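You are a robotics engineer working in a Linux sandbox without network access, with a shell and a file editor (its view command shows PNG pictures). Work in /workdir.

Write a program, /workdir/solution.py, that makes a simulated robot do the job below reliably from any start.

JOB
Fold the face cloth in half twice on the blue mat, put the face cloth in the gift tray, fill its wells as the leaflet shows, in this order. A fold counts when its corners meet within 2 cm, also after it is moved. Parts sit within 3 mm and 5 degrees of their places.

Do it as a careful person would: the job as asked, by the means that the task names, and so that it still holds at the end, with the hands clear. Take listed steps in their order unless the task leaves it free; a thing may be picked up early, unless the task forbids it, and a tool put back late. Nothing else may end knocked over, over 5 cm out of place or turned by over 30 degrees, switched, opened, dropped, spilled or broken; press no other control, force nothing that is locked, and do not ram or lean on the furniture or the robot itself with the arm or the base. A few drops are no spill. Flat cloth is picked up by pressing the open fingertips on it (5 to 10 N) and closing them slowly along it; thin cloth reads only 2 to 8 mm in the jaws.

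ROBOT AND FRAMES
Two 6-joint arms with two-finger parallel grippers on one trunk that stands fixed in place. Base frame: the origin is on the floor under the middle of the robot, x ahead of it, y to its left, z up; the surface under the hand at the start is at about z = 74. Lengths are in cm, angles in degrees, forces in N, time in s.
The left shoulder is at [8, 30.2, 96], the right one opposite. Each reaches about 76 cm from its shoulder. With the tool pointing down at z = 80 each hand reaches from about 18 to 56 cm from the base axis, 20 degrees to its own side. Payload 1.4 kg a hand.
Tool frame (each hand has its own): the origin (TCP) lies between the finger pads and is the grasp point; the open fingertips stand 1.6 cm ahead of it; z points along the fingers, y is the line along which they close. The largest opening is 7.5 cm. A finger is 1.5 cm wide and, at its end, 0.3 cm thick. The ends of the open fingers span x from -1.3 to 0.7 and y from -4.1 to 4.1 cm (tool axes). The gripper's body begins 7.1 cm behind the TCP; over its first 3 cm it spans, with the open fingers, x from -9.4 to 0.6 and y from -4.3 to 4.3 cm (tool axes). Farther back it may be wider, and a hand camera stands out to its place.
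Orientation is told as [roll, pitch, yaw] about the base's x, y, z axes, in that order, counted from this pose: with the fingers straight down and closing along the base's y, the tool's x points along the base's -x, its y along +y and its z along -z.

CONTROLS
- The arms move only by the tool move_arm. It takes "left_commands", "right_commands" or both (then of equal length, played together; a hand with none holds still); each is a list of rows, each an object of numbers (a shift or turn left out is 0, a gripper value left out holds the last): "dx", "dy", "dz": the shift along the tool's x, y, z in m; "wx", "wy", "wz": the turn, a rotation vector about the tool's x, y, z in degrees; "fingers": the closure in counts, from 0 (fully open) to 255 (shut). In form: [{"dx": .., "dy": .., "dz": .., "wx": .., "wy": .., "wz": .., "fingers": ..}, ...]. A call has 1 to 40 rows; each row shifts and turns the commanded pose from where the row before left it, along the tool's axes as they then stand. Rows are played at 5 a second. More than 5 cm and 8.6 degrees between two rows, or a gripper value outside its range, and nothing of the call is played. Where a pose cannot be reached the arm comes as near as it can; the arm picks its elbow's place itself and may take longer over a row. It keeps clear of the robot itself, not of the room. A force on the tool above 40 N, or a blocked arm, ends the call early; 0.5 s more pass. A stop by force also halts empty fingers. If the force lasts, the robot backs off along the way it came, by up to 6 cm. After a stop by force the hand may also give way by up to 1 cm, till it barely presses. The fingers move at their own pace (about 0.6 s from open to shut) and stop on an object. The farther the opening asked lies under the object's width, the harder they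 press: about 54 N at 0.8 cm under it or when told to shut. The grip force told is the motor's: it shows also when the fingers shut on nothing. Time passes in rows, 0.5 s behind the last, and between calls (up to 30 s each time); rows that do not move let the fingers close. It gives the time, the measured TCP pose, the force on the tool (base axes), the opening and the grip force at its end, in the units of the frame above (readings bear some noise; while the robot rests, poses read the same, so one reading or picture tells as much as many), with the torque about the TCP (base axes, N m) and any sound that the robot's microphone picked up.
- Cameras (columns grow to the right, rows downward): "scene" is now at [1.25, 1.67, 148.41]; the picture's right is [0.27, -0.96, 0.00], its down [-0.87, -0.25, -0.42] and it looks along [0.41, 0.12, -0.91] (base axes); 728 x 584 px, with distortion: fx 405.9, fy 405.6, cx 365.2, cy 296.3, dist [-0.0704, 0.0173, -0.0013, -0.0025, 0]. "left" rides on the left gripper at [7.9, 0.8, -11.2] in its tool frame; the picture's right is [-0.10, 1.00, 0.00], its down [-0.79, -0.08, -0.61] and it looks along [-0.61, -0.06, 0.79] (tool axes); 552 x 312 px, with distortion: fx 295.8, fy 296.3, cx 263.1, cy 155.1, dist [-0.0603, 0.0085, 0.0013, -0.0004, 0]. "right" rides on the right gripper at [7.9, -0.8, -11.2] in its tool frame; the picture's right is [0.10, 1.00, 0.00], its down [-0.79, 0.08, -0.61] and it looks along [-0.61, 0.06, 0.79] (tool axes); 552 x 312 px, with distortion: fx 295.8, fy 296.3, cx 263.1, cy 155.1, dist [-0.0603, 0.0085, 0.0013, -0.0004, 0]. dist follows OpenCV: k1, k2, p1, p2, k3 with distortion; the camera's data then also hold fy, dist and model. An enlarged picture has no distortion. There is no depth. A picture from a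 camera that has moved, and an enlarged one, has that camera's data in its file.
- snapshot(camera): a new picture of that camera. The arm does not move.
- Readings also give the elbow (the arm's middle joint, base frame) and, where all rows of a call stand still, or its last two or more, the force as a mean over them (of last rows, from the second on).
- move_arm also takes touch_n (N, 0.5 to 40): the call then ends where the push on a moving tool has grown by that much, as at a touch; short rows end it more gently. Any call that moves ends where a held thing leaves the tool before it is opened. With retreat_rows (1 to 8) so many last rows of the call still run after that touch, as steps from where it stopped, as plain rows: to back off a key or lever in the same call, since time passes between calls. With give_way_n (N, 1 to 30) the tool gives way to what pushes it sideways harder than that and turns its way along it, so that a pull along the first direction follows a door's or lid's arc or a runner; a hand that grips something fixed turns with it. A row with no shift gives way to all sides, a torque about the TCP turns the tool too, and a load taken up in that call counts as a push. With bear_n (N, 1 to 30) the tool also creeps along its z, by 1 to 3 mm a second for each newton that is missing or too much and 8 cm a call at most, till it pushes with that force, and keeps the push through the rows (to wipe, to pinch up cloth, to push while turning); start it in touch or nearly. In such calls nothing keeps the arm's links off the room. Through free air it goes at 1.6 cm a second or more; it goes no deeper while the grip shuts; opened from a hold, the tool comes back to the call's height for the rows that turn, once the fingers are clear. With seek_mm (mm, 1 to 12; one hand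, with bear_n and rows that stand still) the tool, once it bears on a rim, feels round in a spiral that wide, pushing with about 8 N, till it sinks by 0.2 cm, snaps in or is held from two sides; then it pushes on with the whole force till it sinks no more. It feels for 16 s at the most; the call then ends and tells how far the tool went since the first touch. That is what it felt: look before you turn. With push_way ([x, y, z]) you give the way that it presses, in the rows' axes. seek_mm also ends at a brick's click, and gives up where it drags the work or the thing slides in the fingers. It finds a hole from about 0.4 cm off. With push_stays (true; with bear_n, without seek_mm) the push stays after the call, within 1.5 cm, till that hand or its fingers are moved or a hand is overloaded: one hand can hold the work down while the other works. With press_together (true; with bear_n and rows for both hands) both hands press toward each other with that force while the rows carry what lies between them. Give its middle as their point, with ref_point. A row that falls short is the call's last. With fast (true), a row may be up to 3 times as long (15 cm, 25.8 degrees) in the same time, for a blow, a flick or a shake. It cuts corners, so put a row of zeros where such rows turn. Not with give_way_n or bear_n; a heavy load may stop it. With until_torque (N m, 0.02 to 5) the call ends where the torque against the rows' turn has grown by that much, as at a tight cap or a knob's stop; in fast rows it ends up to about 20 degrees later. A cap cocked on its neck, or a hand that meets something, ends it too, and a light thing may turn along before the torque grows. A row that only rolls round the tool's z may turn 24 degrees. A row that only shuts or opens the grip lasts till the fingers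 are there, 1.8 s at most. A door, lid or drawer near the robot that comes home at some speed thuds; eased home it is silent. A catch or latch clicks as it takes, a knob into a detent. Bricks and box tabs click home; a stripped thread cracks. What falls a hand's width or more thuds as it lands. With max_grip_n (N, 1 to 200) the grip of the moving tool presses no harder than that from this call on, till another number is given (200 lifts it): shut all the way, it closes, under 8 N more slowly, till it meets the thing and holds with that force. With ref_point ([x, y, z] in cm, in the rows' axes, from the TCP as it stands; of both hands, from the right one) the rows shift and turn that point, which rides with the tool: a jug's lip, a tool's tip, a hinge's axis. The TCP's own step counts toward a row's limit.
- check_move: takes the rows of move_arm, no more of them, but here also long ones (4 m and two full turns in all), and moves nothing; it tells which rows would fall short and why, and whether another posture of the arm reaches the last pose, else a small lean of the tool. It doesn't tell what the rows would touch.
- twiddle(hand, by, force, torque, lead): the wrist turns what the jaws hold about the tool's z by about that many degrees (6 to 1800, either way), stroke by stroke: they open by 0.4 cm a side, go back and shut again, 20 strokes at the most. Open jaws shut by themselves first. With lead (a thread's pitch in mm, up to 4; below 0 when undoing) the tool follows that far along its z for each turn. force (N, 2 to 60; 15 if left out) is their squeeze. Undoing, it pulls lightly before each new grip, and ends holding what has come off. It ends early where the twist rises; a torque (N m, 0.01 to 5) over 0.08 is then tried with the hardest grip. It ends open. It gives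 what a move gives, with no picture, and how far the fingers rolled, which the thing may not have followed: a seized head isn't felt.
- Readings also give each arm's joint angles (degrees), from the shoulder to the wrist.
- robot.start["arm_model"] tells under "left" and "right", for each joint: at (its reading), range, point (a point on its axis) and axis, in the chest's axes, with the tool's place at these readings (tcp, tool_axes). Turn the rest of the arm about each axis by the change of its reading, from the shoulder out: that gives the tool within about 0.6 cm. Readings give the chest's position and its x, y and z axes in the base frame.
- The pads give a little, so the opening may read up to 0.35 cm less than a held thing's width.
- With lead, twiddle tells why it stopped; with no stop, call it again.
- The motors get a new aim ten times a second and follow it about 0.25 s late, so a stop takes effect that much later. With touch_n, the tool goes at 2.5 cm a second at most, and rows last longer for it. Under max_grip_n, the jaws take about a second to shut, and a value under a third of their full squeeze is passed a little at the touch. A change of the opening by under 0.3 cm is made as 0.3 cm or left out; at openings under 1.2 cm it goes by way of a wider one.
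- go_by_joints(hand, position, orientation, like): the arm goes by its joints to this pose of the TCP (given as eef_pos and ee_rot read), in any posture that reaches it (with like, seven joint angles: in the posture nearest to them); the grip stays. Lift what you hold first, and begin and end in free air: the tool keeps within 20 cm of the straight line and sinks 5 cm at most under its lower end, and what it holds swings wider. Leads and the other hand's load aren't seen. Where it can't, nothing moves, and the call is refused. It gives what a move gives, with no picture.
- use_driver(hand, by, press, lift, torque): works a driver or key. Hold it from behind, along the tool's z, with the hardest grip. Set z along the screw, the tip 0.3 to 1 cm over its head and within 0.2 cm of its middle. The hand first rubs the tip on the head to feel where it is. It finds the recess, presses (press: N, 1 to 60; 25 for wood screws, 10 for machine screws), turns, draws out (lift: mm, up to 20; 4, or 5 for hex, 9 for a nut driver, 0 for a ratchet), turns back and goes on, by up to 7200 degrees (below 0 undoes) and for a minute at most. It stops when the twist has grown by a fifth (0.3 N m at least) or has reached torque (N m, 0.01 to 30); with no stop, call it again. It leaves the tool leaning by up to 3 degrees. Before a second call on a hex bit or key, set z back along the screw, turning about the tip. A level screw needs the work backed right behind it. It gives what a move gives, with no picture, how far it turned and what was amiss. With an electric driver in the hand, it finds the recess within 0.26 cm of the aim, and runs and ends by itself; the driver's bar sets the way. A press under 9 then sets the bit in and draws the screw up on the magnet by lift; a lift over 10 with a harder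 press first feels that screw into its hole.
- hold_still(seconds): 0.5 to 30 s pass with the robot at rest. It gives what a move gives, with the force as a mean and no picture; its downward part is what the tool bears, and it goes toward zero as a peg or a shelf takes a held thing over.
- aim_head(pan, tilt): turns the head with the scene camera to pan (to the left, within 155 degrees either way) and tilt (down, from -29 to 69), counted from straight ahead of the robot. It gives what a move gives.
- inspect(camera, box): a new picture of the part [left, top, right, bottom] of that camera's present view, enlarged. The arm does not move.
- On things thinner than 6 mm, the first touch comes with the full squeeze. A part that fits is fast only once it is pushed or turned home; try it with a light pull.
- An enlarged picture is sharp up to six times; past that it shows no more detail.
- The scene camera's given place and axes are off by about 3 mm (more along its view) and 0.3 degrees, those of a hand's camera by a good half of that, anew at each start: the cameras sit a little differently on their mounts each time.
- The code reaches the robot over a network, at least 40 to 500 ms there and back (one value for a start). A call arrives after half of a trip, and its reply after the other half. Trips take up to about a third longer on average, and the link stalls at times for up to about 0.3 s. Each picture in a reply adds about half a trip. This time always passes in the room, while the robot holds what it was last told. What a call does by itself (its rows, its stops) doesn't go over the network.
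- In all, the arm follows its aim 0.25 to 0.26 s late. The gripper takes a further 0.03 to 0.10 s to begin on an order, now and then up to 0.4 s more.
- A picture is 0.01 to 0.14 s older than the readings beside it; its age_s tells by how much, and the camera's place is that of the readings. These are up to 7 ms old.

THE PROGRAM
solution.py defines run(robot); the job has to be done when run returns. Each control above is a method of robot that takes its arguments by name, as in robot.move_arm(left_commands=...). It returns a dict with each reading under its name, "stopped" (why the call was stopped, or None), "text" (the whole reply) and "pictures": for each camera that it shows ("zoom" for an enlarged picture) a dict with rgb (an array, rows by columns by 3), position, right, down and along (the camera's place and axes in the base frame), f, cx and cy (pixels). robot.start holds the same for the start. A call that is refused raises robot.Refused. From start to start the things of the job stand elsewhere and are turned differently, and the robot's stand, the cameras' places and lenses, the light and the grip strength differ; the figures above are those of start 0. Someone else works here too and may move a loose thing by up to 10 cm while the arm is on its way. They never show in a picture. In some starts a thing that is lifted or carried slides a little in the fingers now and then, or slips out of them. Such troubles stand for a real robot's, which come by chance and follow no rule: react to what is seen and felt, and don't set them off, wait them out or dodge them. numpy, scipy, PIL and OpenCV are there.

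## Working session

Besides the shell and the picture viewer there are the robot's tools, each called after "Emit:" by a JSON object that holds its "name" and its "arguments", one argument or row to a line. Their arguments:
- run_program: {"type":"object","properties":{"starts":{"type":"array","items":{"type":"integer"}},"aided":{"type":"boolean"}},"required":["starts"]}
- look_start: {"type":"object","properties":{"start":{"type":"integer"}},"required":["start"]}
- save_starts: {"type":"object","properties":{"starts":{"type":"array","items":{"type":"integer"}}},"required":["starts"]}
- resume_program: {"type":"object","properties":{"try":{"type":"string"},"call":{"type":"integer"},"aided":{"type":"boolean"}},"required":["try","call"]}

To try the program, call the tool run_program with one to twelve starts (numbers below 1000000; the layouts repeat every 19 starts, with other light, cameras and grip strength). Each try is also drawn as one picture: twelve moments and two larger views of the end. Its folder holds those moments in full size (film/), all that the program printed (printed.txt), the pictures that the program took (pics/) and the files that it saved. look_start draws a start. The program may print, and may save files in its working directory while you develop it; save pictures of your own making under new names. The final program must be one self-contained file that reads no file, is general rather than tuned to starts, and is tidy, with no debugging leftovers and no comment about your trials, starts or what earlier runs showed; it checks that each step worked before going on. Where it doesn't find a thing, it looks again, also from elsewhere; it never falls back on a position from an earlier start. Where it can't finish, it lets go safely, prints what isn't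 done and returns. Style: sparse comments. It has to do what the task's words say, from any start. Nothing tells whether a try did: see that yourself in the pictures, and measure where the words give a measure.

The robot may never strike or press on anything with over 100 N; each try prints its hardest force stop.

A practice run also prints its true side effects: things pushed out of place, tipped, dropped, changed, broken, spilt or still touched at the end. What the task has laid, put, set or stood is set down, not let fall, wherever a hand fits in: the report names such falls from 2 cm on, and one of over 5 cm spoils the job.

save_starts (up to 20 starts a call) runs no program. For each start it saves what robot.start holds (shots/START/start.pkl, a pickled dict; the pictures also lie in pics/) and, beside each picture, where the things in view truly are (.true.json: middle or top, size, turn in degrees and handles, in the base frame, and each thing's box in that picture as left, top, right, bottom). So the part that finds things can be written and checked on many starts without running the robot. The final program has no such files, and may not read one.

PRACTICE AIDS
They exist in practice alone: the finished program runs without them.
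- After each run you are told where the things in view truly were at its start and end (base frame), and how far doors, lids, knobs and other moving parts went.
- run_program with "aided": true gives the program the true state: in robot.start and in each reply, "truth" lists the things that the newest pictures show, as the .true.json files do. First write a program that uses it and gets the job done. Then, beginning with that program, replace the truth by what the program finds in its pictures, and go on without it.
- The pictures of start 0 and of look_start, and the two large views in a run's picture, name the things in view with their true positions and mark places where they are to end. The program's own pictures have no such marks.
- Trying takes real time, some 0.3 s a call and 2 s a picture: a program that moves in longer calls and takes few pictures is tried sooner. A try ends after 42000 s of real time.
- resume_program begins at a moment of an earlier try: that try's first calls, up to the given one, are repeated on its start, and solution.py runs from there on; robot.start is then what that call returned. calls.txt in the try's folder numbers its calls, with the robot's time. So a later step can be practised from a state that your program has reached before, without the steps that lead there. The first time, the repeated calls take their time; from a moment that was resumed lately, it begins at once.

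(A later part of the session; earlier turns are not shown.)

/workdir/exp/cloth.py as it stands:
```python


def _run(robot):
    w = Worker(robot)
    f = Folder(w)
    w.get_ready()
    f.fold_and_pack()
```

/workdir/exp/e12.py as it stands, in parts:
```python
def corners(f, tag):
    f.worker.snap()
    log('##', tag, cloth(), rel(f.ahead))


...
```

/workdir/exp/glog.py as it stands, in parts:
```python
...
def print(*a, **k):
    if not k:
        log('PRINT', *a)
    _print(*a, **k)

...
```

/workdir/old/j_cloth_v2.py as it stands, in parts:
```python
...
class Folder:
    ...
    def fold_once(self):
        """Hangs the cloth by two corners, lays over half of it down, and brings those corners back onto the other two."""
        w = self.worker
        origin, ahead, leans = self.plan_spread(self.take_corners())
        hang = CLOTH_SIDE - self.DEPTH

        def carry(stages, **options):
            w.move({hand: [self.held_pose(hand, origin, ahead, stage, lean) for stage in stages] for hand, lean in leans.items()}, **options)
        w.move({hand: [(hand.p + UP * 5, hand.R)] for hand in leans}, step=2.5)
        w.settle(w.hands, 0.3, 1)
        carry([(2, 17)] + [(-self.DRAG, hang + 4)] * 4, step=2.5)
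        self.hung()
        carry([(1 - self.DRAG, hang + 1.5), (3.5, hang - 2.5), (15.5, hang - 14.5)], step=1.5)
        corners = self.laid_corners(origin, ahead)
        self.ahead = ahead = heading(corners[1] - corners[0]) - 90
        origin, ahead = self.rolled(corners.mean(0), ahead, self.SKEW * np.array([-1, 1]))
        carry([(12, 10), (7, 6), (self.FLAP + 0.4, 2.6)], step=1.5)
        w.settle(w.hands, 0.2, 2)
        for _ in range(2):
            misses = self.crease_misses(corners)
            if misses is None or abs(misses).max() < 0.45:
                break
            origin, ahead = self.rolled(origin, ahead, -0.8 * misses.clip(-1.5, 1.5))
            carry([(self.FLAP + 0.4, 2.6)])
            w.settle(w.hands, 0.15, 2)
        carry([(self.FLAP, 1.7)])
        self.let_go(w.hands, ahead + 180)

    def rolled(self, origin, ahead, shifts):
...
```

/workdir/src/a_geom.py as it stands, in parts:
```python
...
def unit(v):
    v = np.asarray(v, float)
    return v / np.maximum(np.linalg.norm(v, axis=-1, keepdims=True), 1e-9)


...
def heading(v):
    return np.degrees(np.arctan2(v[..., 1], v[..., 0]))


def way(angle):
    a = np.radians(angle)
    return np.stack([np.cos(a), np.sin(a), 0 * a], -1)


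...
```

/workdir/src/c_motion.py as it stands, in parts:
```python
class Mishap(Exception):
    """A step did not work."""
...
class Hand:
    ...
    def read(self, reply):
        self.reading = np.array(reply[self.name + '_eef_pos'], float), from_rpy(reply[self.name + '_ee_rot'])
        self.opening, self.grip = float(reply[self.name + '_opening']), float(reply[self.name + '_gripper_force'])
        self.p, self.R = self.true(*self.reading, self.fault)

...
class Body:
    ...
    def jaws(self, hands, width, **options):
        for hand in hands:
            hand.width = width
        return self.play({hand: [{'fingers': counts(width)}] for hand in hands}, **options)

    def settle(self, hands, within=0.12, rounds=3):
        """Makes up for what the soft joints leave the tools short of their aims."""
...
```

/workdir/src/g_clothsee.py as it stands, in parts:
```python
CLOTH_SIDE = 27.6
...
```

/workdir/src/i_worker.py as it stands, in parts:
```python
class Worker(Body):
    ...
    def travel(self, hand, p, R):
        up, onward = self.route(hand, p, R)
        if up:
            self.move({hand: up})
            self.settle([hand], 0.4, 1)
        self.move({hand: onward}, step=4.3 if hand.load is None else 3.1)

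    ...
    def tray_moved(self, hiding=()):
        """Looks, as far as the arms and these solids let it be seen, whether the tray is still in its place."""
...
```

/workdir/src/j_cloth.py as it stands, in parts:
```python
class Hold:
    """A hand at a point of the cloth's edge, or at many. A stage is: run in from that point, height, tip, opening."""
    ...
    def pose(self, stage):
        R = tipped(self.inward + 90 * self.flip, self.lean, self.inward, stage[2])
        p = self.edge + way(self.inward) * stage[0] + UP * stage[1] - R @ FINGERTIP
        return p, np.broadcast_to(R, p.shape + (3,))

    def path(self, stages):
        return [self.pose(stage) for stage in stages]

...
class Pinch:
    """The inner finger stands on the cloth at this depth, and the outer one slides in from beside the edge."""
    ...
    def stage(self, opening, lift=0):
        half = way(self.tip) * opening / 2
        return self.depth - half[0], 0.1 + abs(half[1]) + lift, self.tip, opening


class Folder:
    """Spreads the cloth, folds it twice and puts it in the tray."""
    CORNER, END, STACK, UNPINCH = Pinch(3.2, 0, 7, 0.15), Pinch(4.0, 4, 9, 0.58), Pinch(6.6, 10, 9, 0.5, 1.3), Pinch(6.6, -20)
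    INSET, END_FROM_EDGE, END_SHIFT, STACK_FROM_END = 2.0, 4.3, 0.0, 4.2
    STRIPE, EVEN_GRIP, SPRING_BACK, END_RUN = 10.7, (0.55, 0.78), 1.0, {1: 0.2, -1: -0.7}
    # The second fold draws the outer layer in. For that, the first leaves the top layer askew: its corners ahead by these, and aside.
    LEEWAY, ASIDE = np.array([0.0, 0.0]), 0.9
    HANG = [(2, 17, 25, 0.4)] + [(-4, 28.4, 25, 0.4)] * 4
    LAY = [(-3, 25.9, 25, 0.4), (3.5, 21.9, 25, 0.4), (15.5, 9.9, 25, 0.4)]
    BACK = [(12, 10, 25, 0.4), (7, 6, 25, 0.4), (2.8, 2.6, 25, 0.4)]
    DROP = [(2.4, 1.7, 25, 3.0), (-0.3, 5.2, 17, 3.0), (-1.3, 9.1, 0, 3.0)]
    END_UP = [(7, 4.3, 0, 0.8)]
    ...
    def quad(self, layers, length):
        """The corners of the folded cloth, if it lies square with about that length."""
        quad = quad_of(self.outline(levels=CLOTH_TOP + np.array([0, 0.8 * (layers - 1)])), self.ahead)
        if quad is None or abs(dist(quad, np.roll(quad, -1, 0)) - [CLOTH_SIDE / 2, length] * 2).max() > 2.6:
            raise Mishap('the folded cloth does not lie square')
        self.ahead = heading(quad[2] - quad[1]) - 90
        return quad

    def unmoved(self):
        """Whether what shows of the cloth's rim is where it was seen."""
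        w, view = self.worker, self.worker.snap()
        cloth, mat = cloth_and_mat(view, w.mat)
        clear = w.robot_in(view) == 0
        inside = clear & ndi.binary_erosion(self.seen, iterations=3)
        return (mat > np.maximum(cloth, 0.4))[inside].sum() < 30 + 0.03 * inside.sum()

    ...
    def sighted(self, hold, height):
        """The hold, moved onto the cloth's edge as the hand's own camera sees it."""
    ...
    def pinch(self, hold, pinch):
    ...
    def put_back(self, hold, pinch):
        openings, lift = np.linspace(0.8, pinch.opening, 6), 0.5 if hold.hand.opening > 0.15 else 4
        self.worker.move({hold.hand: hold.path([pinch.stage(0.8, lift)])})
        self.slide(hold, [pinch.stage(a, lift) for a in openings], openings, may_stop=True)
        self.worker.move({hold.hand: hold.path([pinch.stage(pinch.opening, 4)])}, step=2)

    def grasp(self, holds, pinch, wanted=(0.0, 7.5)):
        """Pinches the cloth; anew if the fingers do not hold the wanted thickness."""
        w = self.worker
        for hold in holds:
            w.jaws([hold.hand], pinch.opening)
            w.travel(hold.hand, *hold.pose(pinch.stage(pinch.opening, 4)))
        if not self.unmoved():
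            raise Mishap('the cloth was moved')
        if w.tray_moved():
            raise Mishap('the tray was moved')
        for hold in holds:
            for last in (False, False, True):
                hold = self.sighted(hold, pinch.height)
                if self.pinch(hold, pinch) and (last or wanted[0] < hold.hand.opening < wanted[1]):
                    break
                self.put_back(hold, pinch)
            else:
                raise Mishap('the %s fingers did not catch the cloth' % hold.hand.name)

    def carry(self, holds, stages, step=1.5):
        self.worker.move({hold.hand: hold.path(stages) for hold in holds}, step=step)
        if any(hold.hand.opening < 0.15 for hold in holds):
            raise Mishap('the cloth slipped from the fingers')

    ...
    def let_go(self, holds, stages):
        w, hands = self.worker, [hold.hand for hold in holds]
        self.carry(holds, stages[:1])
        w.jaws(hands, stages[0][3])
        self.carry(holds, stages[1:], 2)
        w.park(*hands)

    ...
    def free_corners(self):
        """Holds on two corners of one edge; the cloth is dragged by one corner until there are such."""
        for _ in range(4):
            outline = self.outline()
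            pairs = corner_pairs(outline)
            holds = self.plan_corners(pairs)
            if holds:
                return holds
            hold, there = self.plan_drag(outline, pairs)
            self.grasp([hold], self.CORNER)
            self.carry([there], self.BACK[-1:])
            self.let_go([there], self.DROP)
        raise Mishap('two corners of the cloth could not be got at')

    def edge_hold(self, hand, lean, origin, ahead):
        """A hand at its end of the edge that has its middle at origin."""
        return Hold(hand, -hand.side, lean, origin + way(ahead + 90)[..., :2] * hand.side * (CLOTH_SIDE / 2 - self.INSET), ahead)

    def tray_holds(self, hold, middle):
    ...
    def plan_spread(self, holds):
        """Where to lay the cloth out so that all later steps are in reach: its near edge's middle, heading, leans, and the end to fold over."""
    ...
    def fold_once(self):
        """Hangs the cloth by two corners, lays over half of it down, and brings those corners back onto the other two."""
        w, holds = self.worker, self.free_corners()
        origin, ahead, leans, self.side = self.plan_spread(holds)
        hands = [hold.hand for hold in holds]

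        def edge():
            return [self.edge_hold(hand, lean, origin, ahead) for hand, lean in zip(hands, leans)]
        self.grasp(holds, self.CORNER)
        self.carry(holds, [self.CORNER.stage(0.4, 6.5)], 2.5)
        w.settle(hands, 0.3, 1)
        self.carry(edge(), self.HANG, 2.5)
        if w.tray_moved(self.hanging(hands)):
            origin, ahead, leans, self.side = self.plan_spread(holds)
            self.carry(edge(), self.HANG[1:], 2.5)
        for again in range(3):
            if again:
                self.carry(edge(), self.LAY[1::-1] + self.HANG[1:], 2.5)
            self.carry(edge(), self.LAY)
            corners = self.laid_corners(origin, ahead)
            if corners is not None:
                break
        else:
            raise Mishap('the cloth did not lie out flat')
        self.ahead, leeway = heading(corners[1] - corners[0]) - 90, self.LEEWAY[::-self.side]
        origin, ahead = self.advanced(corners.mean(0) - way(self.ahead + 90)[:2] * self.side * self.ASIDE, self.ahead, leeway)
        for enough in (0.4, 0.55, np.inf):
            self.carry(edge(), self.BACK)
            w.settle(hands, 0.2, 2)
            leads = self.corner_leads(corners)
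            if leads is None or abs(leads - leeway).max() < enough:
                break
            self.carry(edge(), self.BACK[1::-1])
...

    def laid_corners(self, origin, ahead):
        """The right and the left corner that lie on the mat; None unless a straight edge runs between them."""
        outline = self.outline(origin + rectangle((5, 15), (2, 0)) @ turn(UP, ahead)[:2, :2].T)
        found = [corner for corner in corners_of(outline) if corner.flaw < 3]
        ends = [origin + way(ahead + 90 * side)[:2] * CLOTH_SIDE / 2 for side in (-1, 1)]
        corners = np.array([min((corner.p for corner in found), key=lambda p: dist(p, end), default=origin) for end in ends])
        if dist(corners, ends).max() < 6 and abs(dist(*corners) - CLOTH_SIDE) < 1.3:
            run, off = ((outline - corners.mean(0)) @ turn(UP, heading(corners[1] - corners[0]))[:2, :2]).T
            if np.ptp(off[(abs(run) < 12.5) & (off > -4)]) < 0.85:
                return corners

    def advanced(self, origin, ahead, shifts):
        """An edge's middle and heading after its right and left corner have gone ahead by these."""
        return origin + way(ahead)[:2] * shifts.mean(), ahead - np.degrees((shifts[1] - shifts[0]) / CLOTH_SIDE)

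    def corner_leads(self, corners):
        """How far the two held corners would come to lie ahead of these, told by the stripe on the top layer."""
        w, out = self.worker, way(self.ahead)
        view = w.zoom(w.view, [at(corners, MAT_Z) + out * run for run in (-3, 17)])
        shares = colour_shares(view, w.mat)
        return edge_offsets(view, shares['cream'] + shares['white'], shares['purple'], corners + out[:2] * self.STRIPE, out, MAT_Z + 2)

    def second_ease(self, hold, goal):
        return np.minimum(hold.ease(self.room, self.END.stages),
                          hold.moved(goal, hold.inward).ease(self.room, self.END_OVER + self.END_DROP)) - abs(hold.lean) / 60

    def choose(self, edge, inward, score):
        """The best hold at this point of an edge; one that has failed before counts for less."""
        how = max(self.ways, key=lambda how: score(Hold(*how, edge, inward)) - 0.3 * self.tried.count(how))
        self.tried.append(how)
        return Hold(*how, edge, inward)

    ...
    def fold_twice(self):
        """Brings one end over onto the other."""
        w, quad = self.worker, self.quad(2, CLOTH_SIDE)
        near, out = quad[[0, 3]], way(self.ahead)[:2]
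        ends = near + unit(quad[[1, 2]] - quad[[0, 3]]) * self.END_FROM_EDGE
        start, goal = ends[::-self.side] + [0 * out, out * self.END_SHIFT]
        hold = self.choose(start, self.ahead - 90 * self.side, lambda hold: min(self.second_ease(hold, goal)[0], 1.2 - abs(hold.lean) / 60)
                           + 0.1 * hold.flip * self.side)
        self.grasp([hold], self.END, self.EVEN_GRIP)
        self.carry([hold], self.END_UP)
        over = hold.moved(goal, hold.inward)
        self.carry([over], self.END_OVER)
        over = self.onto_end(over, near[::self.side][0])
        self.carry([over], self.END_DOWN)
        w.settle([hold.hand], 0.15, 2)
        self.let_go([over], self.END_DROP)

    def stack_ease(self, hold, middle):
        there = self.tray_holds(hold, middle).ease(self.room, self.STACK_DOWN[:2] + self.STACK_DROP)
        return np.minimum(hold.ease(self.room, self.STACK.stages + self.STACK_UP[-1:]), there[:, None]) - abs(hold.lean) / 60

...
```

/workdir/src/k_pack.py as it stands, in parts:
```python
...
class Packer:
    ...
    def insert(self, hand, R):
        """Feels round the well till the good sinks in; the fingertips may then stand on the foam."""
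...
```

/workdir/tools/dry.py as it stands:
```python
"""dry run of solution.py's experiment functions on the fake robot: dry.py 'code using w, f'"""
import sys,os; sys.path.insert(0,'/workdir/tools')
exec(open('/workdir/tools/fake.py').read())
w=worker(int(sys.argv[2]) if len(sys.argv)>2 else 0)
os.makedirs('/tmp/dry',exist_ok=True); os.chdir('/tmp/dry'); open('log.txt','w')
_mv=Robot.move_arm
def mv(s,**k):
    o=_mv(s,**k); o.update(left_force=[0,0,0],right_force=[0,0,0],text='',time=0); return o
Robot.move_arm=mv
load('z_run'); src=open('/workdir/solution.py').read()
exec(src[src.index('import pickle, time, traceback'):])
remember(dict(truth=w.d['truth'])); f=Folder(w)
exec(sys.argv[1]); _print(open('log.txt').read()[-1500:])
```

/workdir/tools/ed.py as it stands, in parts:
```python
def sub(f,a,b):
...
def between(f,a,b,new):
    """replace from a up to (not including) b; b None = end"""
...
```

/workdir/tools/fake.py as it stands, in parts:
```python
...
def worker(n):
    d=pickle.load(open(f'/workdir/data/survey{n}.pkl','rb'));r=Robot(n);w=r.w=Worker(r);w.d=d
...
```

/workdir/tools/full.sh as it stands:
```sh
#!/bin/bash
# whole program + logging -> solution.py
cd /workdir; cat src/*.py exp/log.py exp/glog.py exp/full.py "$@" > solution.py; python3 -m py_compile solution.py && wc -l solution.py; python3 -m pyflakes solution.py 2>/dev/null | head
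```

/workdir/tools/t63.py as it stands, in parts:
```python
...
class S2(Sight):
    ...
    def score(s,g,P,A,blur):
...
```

```bash
cd /workdir && grep "plan_spread\|== fold\|sighted\|< pinch\|< quad\|wood Tray" data/r035_220/log.txt | cut -c1-230 | tail -32; python3 tools/t67.py data/r035_220 | cut -c1-130 | head -40
```

```text
  44/ 118     wood Tray [ 32.6 -16.3  -2.8] 0.98
  62/ 153     wood Tray [ 32.6 -16.3  -2.8] 0.99
  62/ 155     wood Tray [ 32.6 -16.3  -2.8] 0.98
  62/ 168 > plan_spread
  62/ 178 < plan_spread (array([34.5, 10. ]), np.float64(18.0), [20, 20], np.int64(1))
  90/ 230     wood Tray [ 32.6 -16.3  -2.8] 0.00
  90/ 236     wood Tray [ 25.7 -15.9  -3. ] 0.00
  90/ 237     sighted right -0.52 [44.3  7.6 74. ] 134 lean 20
 109/ 349 < pinch True
 109/ 353     sighted left -0.47 [45.1 26.8 74. ] -167 lean 20
 127/ 546 < pinch True
 134/ 607     wood Tray [ 32.6 -16.3  -2.8] 0.96
 165/ 893 == fold_once [[28.8,23.5,74.3],[36.9,-2.8,74.7],[37.4,-3.3,75.9],[28.9,23.0,75.6]] o0.52 t75.9 1 2-1(0.3 -0.6) 3-0(-0.1 -0.5) max 0.7
 165/ 896     wood Tray [ 32.6 -16.3  -2.8] 0.98
 165/ 910 < quad [[37.2 -2.7] [49.7  1.3] [41.8 27.8] [28.9 23.9]]
 176/ 932     wood Tray [ 32.6 -16.3  -2.8] 0.98
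 176/ 934     sighted left 0.88 [33.  25.1 74. ] -73 lean 30
 191/1060 < pinch True
 195/1110     sighted left -0.48 [32.8 26.  74. ] -73 lean 30
 207/1190 < pinch False
 212/1216     sighted left 0.09 [32.9 25.5 74. ] -73 lean 30
 222/1268 < pinch True
 244/1348 == fold_twice [[33.5,-1.4,75.7],[37.4,-3.2,74.3],[37.6,-3.9,74.9],[35.1,-4.6,74.5]] o0.31 t78.2 1 1-0(3.2 -2.8) 2-1(-0.0 -0.7) 3-0(0.6 -3.5) 3-2(-2.6 0.0) max 4.8
 244/1349     wood Tray [ 32.6 -16.3  -2.8] 0.98
 244/1361 < quad [[35.  -4.2] [48.7  1. ] [44.5 13.5] [31.6 10.8]]
 257/1379     wood Tray [ 32.6 -16.3  -2.8] 0.00
 257/1385     wood Tray [ 38.4  -4.5 -78.2] 0.00
 257/1386     sighted right 0.12 [34.  -0.1 74. ] 13 lean 0
 272/1461 < pinch True
 280/1523     wood Tray [ 32.5 -16.2  -3.3] 0.86
 283/1545     wood Tray [ 32.6 -16.3  -2.9] 0.93
 299/1624     wood Tray [ 32.6 -16.4  -2.8] 0.99
# data/r035_220 side 1 [1 2 3 0]
 1r l (-24.3 -73.2 25.2) o4.96 1(0.0 0.0 0.7) 2(0.3 0.6 1.9) 3(0.1 -27.0 1.6) 0(0.2 -27.5 0.3) t75.9
22r l (3.8 -26.5 5.5) o4.96 1(0.0 0.0 0.7) 2(0.3 0.6 1.9) 3(0.1 -27.0 1.6) 0(0.2 -27.5 0.3) t75.9
          sighted left 0.88 [33.  25.1 74. ] -73 lean 30
 1r l (3.9 -27.4 2.8) o4.96 1(0.0 0.0 0.7) 2(0.3 0.6 1.9) 3(0.1 -27.0 1.6) 0(0.2 -27.5 0.3) t75.9
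 1r l (3.7 -27.4 2.8) o4.96 1(0.0 0.0 0.7) 2(0.3 0.6 1.9) 3(0.1 -27.0 1.6) 0(0.2 -27.5 0.3) t75.9
 1r l (3.8 -27.2 3.0) o4.96 1(0.0 0.0 0.7) 2(0.3 0.6 1.9) 3(0.1 -27.0 1.6) 0(0.2 -27.5 0.3) t75.9
 1r l (3.7 -27.4 2.9) o4.96 1(0.0 0.0 0.7) 2(0.3 0.6 1.9) 3(0.1 -27.0 1.6) 0(0.2 -27.5 0.3) t75.9
 7r l (3.7 -27.2 2.0) o4.96 1(0.0 0.0 0.7) 2(0.3 0.6 1.9) 3(0.1 -27.0 1.6) 0(0.2 -27.5 0.3) t75.9
 7r l (3.8 -27.2 1.6) o4.96 1(0.0 0.0 0.7) 2(0.3 0.6 1.9) 3(0.4 -26.9 1.6) 0(0.4 -27.5 0.3) t75.9
10r l (4.6 -24.7 1.6) o0.85 1(0.0 0.0 0.7) 2(0.3 0.6 1.9) 3(2.5 -25.2 1.7) 0(2.2 -24.4 1.2) t76.8
 1r l (3.9 -24.9 2.6) o0.81 1(0.0 0.0 0.7) 2(0.3 0.6 1.9) 3(1.6 -25.6 2.4) 0(1.3 -24.7 2.1) t77.3
 1r l (3.2 -25.2 1.8) o0.81 1(0.1 0.0 0.7) 2(0.4 0.7 1.9) 3(1.2 -26.0 1.8) 0(0.7 -25.1 1.7) t76.8
 7r l (3.1 -27.2 1.7) o4.92 1(0.1 0.0 0.7) 2(0.4 0.7 1.9) 3(-0.5 -26.3 1.4) 0(-0.3 -26.0 0.4) t75.9
 2r l (3.1 -27.4 5.1) o4.92 1(0.1 0.0 0.7) 2(0.4 0.7 1.9) 3(-0.6 -26.3 1.2) 0(-0.4 -26.1 0.3) t75.9
          sighted left -0.48 [32.8 26.  74. ] -73 lean 3
 1r l (2.9 -26.9 2.6) o4.92 1(0.1 0.0 0.7) 2(0.4 0.7 1.9) 3(-0.6 -26.3 1.2) 0(-0.4 -26.1 0.3) t75.9
 1r l (3.5 -26.9 2.8) o4.92 1(0.1 0.0 0.7) 2(0.4 0.7 1.9) 3(-0.6 -26.3 1.2) 0(-0.4 -26.1 0.3) t75.9
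 1r l (3.8 -26.7 2.9) o4.92 1(0.1 0.0 0.7) 2(0.4 0.7 1.9) 3(-0.6 -26.3 1.2) 0(-0.4 -26.1 0.3) t75.9
 7r l (3.9 -26.7 2.1) o4.92 1(0.1 0.0 0.7) 2(0.4 0.7 1.9) 3(-0.6 -26.3 1.2) 0(-0.4 -26.1 0.3) t75.9
 7r l (4.1 -26.6 1.7) o4.92 1(0.1 0.0 0.7) 2(0.4 0.7 1.9) 3(-0.4 -26.3 1.2) 0(-0.3 -26.1 0.3) t75.9
10r l (5.0 -24.1 1.5) o0.52 1(0.1 0.0 0.7) 2(0.3 0.6 1.9) 3(2.7 -25.9 2.8) 0(2.8 -26.0 1.6) t76.8
 1r l (4.2 -24.3 2.6) o0.52 1(0.1 0.0 0.7) 2(0.4 0.7 1.9) 3(1.2 -25.8 3.4) 0(1.1 -25.5 2.2) t77.5
 1r l (3.2 -24.6 1.7) o0.52 1(0.2 0.1 0.7) 2(0.5 0.7 1.9) 3(0.3 -26.1 2.7) 0(0.6 -26.2 1.4) t76.8
 7r l (3.0 -26.7 1.7) o4.96 1(0.2 0.1 0.7) 2(0.5 0.7 1.9) 3(-1.0 -26.1 2.5) 0(-0.8 -25.5 1.6) t76.6
 2r l (2.9 -27.0 5.0) o4.96 1(0.2 0.1 0.7) 2(0.5 0.7 1.9) 3(-1.8 -26.3 1.5) 0(-1.5 -25.8 0.6) t75.9
          sighted left 0.09 [32.9 25.5 74. ] -73 lean 30
 1r l (2.8 -27.1 2.4) o4.96 1(0.2 0.1 0.7) 2(0.5 0.7 1.9) 3(-1.8 -26.3 1.5) 0(-1.5 -25.8 0.6) t75.9
 1r l (3.7 -26.8 2.8) o4.96 1(0.2 0.1 0.7) 2(0.5 0.7 1.9) 3(-1.8 -26.3 1.5) 0(-1.5 -25.8 0.6) t75.9
 7r l (3.8 -26.7 2.0) o4.96 1(0.2 0.1 0.7) 2(0.5 0.7 1.9) 3(-1.8 -26.3 1.5) 0(-1.5 -25.8 0.6) t75.9
 7r l (3.9 -26.8 1.6) o4.96 1(0.2 0.1 0.7) 2(0.5 0.7 1.9) 3(-1.8 -26.3 1.5) 0(-1.5 -25.8 0.5) t75.9
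10r l (4.7 -24.2 1.6) o0.89 1(0.2 0.1 0.7) 2(0.5 0.7 1.9) 3(0.6 -24.8 3.9) 0(0.4 -24.0 3.2) t78.1
 1r l (4.0 -24.4 2.6) o0.78 1(0.2 0.1 0.7) 2(0.5 0.7 1.9) 3(-0.6 -25.1 4.2) 0(-0.6 -24.5 3.3) t78.2
 3r l (3.0 -20.9 5.3) o0.81 1(0.4 0.4 0.7) 2(0.7 1.1 1.9) 3(-1.8 -21.3 7.1) 0(-2.3 -20.5 4.7) t81.1
11r l (3.0 -6.7 7.2) o0.85 1(0.4 0.5 0.7) 2(0.8 1.1 1.9) 3(-2.1 -5.6 8.7) 0(-2.4 -6.1 6.2) t82.7
 4r l (2.9 -3.7 4.6) o0.85 1(0.5 0.6 0.7) 2(0.7 1.2 1.8) 3(-2.3 -2.6 6.0) 0(-2.6 -3.1 3.8) t80.0
 1r l (3.8 -3.3 5.3) o0.85 1(0.5 0.6 0.7) 2(0.8 1.2 1.9) 3(-1.6 -2.2 6.7) 0(-1.8 -2.3 4.5) t80.7
 1r l (3.7 -2.9 4.4) o0.85 1(0.5 0.6 0.7) 2(0.7 1.2 1.8) 3(-1.3 -1.8 6.1) 0(-1.7 -2.1 4.0) t80.1
 1r l (3.8 -2.9 4.4) o4.25 1(0.4 0.5 0.6) 2(0.5 1.2 1.4) 3(-2.5 0.8 2.3) 0(-2.3 -2.2 2.1) t79.6
11r l (3.6 4.1 10.0) o4.25 1(0.4 0.5 0.3) 2(0.3 1.3 0.9) 3(-2.3 1.2 0.5) 0(-2.8 -2.4 1.7) t78.2
```

```bash
cd /workdir && cp -r src old/src_035 && cat tools/fake.py | head -50; grep -l "plan_spread" tools/*.py; cat tools/ed.py
```

```text
"""Offline stand-in: a Worker filled from a saved survey, with no robot behind it."""
import sys; sys.path.insert(0,'/workdir/tools')
exec(open('/workdir/tools/t9.py').read().split("if __name__")[0])
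load('b_kin','c_motion','g_clothsee','h_room','i_worker','j_cloth','k_pack')
class Robot:
    class Refused(Exception): pass
    def __init__(s,n): s.start=pickle.load(open(f'/workdir/shots/{n}/start.pkl','rb'));s.rows=0;s.calls=0
    def aim_head(s,**k): pass
    def move_arm(s,left_commands=None,right_commands=None,**k):
        s.calls+=1;s.rows+=len(left_commands or right_commands);out={'stopped':None}
        for r in (left_commands or [])+(right_commands or []):
            assert np.linalg.norm([r.get(k,0) for k in('dx','dy','dz')])<.05 and np.linalg.norm([r.get(k,0) for k in('wx','wy','wz')])<8.6,r
        for h in s.w.hands: out.update({h.name+'_eef_pos':h.order[0],h.name+'_ee_rot':to_rpy(h.order[1]),h.name+'_gripper_force':20,h.name+'_opening':max(h.width,.4)})
        return out
def worker(n):
    d=pickle.load(open(f'/workdir/data/survey{n}.pkl','rb'));r=Robot(n);w=r.w=Worker(r);w.d=d
    w.snap=lambda h=None:asview(d['scene'],View);w.park();w.find_mat()
    w.note_tray(Tray(d['wood'][0]));w.board=Board(d['wood'][1]);w.room.put('board',[w.board.box()]);w.ground=Ground(w.board,w.tray,False)
    F=pickle.load(open('/workdir/data/found%d.pkl'%n,'rb'))
    for g in w.goods: w.place(Found(g,*F[g.name][:3]))
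    w.zoom=lambda *a:asview(d['face cloth'],View)
    return w
def states(run):
    out={}
    with open(f'/workdir/runs/{run}/state.pkl','rb') as f:
        while True:
            try: out.update(pickle.load(f))
            except EOFError: return out
def hand_view(run,path):
    """a run's hand picture with its calibrated camera, and the hand"""
    name='left' if 'left' in path else 'right';start=Robot(0).start;h=Hand(name,start);v0=View(start['pictures'][name]);p,R=h.reading
    mount=R.T@(v0.pos-p),R.T@v0.R;v=View(pic(path));R=v.R@mount[1].T;p=v.pos-R@mount[0]
    h.fault=np.array(next(iter(states(run).values()))[0][name=='right']);v.pos,v.R=h.camera(mount,(p,R),h.fault);h.p,h.R=h.true(p,R,h.fault)
    return v,h
def run_mat(run):
    v=View(pic(timed_pics(run)[0][1]));return mat_colour(v,cover(v,[at(rectangle((18,35),(42,20)),MAT_Z)]))
tools/t17.py
tools/t18.py
tools/t20.py
tools/t25.py
tools/t43.py
def sub(f,a,b):
    f='/workdir/'+f;s=open(f).read(); assert s.count(a)==1,(f,a[:60],s.count(a)); open(f,'w').write(s.replace(a,b))
def between(f,a,b,new):
    """replace from a up to (not including) b; b None = end"""
    f='/workdir/'+f;s=open(f).read(); assert s.count(a)==1,(f,a,s.count(a)); i=s.index(a);j=s.index(b,i+1) if b else len(s); open(f,'w').write(s[:i]+new+s[j:])
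```

```bash
cd /workdir && python3 - <<'E'
import sys;sys.path.insert(0,'tools')
from ed import *
F='src/j_cloth.py'
between(F,"    INSET, END_FROM_EDGE","    HANG =","""    INSET, END_FROM_EDGE, STACK_FROM_END = 2.0, 4.3, 4.2
    STRIPE, EVEN_GRIP, SPRING_BACK, END_RUN = 10.7, (0.55, 0.82), 1.0, {1: 0.5, -1: -0.4}
    # The second fold draws the outer layer in, so the first lays the inner one a little aside and slack.
    ASIDE, SLACK = 1.0, 0.9
""")
sub(F,"Pinch(4.0, 4, 9, 0.58)","Pinch(4.3, 4, 9, 0.58)")
between(F,"    def grasp(self","    def carry(","""    def grasp(self, holds, pinch, tries=1, wanted=(0.0, 7.5)):
        \"\"\"Pinches the cloth, and puts it back if the fingers do not hold the wanted thickness.\"\"\"
        w = self.worker
        for hold in holds:
            w.jaws([hold.hand], pinch.opening)
            w.travel(hold.hand, *hold.pose(pinch.stage(pinch.opening, 4)))
        if not self.unmoved():
            raise Mishap('the cloth was moved')
        if w.tray_moved():
            raise Mishap('the tray was moved')
        for hold in holds:
            for _ in range(tries):
                hold = self.sighted(hold, pinch.height)
                if self.pinch(hold, pinch) and wanted[0] < hold.hand.opening < wanted[1]:
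                    break
                self.put_back(hold, pinch)
            else:
                raise Mishap('the %s fingers did not catch the cloth well' % hold.hand.name)

""")
sub(F,"self.grasp([hold], self.CORNER)","self.grasp([hold], self.CORNER, 2)")
sub(F,"self.grasp(holds, self.CORNER)","self.grasp(holds, self.CORNER, 3)")
sub(F,"self.grasp([hold], self.END, self.EVEN_GRIP)","self.grasp([hold], self.END, wanted=self.EVEN_GRIP if len(self.tried) < 3 else (0.0, 7.5))")
sub(F,"""    def edge_hold(self, hand, lean, origin, ahead):
        \"\"\"A hand at its end of the edge that has its middle at origin.\"\"\"
        return Hold(hand, -hand.side, lean, origin + way(ahead + 90)[..., :2] * hand.side * (CLOTH_SIDE / 2 - self.INSET), ahead)
""","""    def edge_hold(self, hand, lean, origin, ahead, slack=0.0):
        \"\"\"A hand at its end of the edge that has its middle at origin.\"\"\"
        return Hold(hand, -hand.side, lean, origin + way(ahead + 90)[..., :2] * hand.side * ((CLOTH_SIDE - slack) / 2 - self.INSET), ahead)
""")
sub(F,"""        def edge():
            return [self.edge_hold(hand, lean, origin, ahead) for hand, lean in zip(hands, leans)]""","""        def edge(slack=0.0):
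            return [self.edge_hold(hand, lean, origin, ahead, slack) for hand, lean in zip(hands, leans)]""")
between(F,"        self.ahead, leeway = heading","    def laid_corners","""        self.ahead = ahead = heading(corners[1] - corners[0]) - 90
        origin = corners.mean(0) - way(ahead + 90)[:2] * self.side * self.ASIDE
        for enough in (0.4, 0.55, np.inf):
            self.carry(edge(self.SLACK), self.BACK)
            w.settle(hands, 0.2, 2)
            leads = self.corner_leads(corners)
            if leads is None or abs(leads).max() < enough:
                break
            self.carry(edge(self.SLACK), self.BACK[1::-1])
            right, left = 0.8 * leads.clip(-2, 2)
            origin, ahead = origin - way(ahead)[:2] * (right + left) / 2, ahead + np.degrees((left - right) / CLOTH_SIDE)
        self.let_go(edge(self.SLACK), self.DROP)

""")
between(F,"    def advanced(self","    def corner_leads","")
sub(F,"self.END_OVER + self.END_DROP)) - abs(hold.lean) / 60","self.END_OVER + self.END_DROP)).clip(max=1.3) - (hold.lean / 30) ** 2")
sub(F,"score(Hold(*how, edge, inward)) - 0.3 * self.tried.count(how))","score(Hold(*how, edge, inward)) - 0.15 * self.tried.count(how))")
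between(F,"        near, out = quad[[0, 3]]","        self.grasp([hold], self.END","""        near = quad[[0, 3]]
        start, goal = (near + unit(quad[[1, 2]] - near) * self.END_FROM_EDGE)[::-self.side]
        hold = self.choose(start, self.ahead - 90 * self.side, lambda hold: self.second_ease(hold, goal)[0] + 0.1 * hold.flip * self.side)
""")
E
cat tools/t43.py
```

```text
exec(open('/workdir/tools/t9.py').read().split("if __name__")[0]); load('g_clothsee')
import re,ast
C=lambda l:(lambda m:np.array(ast.literal_eval(m.group(0))) if m else None)(re.search(r'\[\[[-\d.,\[\]]+\]\]',l))
for r in sys.argv[1:]:
    L=open(f'runs/{r}/log.txt').read().split('\n')
    for i,l in enumerate(L):
        if '< plan_spread' in l:
            m=re.search(r'array\(\[([-\d. ,]+)\]\), np.float64\(([-\d.]+)\)',l);o=np.array([float(x) for x in m[1].split(',')]);a=float(m[2]);M=turn(UP,a)[:2,:2]
        if '> laid_corners' in l:
            k=max(j for j in range(i) if '> tray_moved' in L[j]);h=C(L[k-1]);c=C(L[i-1])
            seen=np.array([[float(x) for x in p.split()] for p in re.findall(r'\[([-\d. ]+)\]',L[i+1])])
            t=float(l.split('/')[0]);ps=[f for x,f in timed_pics(r) if abs(x-t-.5)<1.3 and 'zoom' in f]
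            s=''
            if ps and len(seen):
                v=View(pic(ps[0]));v0=View(pic(sorted(glob.glob(f'runs/{r}/pics/*scene.png'))[1]));mat=mat_colour(v0,cover(v0,[at(rectangle((18,35),(42,20)),74)]))
                cl,mt=cloth_and_mat(v,mat);out=-way(heading(seen[1]-seen[0])-90)
                runs,steps=np.linspace(.05,.95,10),np.arange(-2,2,.05)
                px=v.project(at(seen[0]+runs[:,None,None]*(seen[1]-seen[0])+steps[:,None]*out[:2],74.6))
                s=(sample(cl.astype(np.float32),px)>.4).sum(1)*.05-2
            print(r[4:],'hang',((h[[1,0],:2]-o)@M)[:,0],h[[1,0],2]-74,'laid',((c[[1,0],:2]-o)@M)[:,0],'seen',((seen-o)@M)[:,0] if len(seen) else L[i+1],s)
```

```bash
cd /workdir && cat > tools/t88.py <<'E'
"""offline: where the cloth is spread, and the holds for the later steps"""
exec(open('/workdir/tools/fake.py').read())
np.set_printoptions(precision=1,suppress=True)
for n in eval(sys.argv[1]):
    w=worker(n);f=Folder(w)
    holds=[Hold(w.right,-1,20,(0,0),0),Hold(w.left,1,10,(0,0),0)]
    o,a,leans,side=f.plan_spread(holds)
    end=lambda s:(o+(way(a)*4.5+way(a+90)*s*13.8)[:2],a-90*s)
    e=[(f.second_ease(Hold(*how,*end(side)),end(-side)[0])[0],how[0].name,how[1],how[2]) for how in f.ways]
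    near=o-way(a+90)[:2]*side*(13.8-4.2)
    t=[(f.stack_ease(Hold(*how,near,a),(8.2,side*2.8)).max(),how[0].name,how[1],how[2]) for how in f.ways]
    print(n,o,a,leans,side,'second %.2f %s %d %d'%max(e),'third %.2f %s %d %d'%max(t))
E
(python3 tools/t88.py 'range(0,10)' > /tmp/a.txt & python3 tools/t88.py 'range(10,19)' > /tmp/b.txt; wait; cat /tmp/a.txt /tmp/b.txt)
```

```text
0 [30.  20.5] 0.0 [20, 10] 1 second 1.30 left 1 0 third 1.48 right 1 15
1 [30. 16.] 0.0 [20, 10] 1 second 1.30 left 1 0 third 1.80 right 1 0
2 [30. 28.] 12.0 [30, 10] 1 second 1.30 left 1 0 third 0.94 left -1 0
3 [33. 13.] -12.0 [20, 10] 1 second 1.30 left 1 0 third 1.80 right 1 0
4 [30.   9.2] 6.0 [20, 10] 1 second 1.05 left 1 15 third 1.80 right 1 0
5 [37.5 19. ] 0.0 [20, 10] 1 second 1.30 left 1 0 third 1.48 left -1 15
6 [31.5  7.8] 0.0 [20, 10] 1 second 1.05 left 1 15 third 1.80 right 1 0
7 [28.5 13. ] 0.0 [20, 10] 1 second 1.30 left 1 0 third 1.80 right 1 0
8 [30.   7.8] 0.0 [20, 10] 1 second 1.05 left 1 15 third 1.80 right 1 0
9 [37.5 25. ] 0.0 [30, 10] 1 second 1.09 left 1 0 third 1.48 left -1 15
10 [33.5 27.2] 6.0 [30, 10] 1 second 1.06 left 1 0 third 1.13 left -1 30
11 [28.5 12.2] 0.0 [20, 10] 1 second 1.30 left 1 0 third 0.42 right 1 -15
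12 [32.5 27.2] 6.0 [30, 10] 1 second 1.30 left 1 0 third 1.48 left -1 15
13 [36.  14.5] -12.0 [20, 10] 1 second 1.30 left 1 0 third 1.48 right 1 15
14 [30. 13.] 0.0 [20, 10] 1 second 1.30 left 1 0 third 1.80 right 1 0
15 [30. 22.] 0.0 [20, 10] 1 second 1.30 left 1 0 third 1.48 right 1 15
16 [37.5 13.8] 0.0 [20, 10] 1 second 0.61 left 1 15 third 0.46 right 1 15
17 [34.5 22. ] 0.0 [20, 10] -1 second 1.30 left -1 0 third 1.33 left 1 0
18 [36. 16.] -12.0 [20, 10] 1 second 1.30 left 1 0 third 1.45 right 1 15
```

```bash
cd /workdir && tools/full.sh exp/cloth.py && python3 tools/dry.py "$(cat tools/dry1.txt)" 0 2>&1 | tail -5; cat tools/dry1.txt | head -20
```

```text
2474 solution.py
  File "<string>", line 19, in <module>
  File "<string>", line 164, in wrapper
  File "j_cloth", line 372, in fold_twice
  File "j_cloth", line 168, in grasp
Mishap: the left fingers did not catch the cloth well
Folder.END.least=Folder.STACK.least=0
Worker.tray_moved=lambda s,h=():False
Folder.unmoved=lambda s:True
w.snap=lambda h=None:asview(w.d['scene'],View)
L=[]
def lc(s,o,a):
    L[:]=[o+way(a+90*k)[:2]*14 for k in (-1,1)];return np.array(L)
Folder.laid_corners=lc
it=iter([np.array([1.,2.]),np.array([0.,0.]),np.array([1.,1.])])
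Folder.corner_leads=lambda s,c:next(it)
f.fold_once();_print('fold1',w.robot.calls,w.robot.rows,f.side,f.ahead,L)
o=way(f.ahead)[:2]
Folder.quad=lambda s,n,l:np.array([L[0],L[0]+15*o,L[1]+15*o,L[1]])
it2=iter([np.array([.5,.5]),np.array([.6,.5])]*19)
_es=Folder.edge_seen
def es(s,*a):
    _es(s,*a);return next(it2)
Folder.edge_seen=es
f.fold_twice();_print('fold2',w.robot.calls,w.robot.rows)
m=np.mean(L,0);a,b=(L[0],m) if f.side>0 else (m,L[1])
```

```bash
cd /workdir && sed -i '1s/$/;Folder.EVEN_GRIP=(0,7)/' tools/dry1.txt && python3 tools/dry.py "$(cat tools/dry1.txt)" 0 2>&1 | tail -5
```

```text
   0/  13    1r  r[ 33.4 -12.8  85. ] e[0 0 0] Fz0 o4.00 
   0/  13    1r  r[ 33.4 -12.8  86. ] e[0 0 0] Fz0 o4.00 
   0/  13    18r  r[ 25.7 -43.8  98. ] e[0 0 0] Fz0 o4.00 
   0/  13 == to_tray [[46.9,34.5,74.4],[40.1,27.3,74.3],[44.8,13.0,74.3],[54.4,34.1,74.4]] o0.34 t79.8 1 1-0(-6.8 -7.2) 3-0(7.5 -0.4) max 9.9
```

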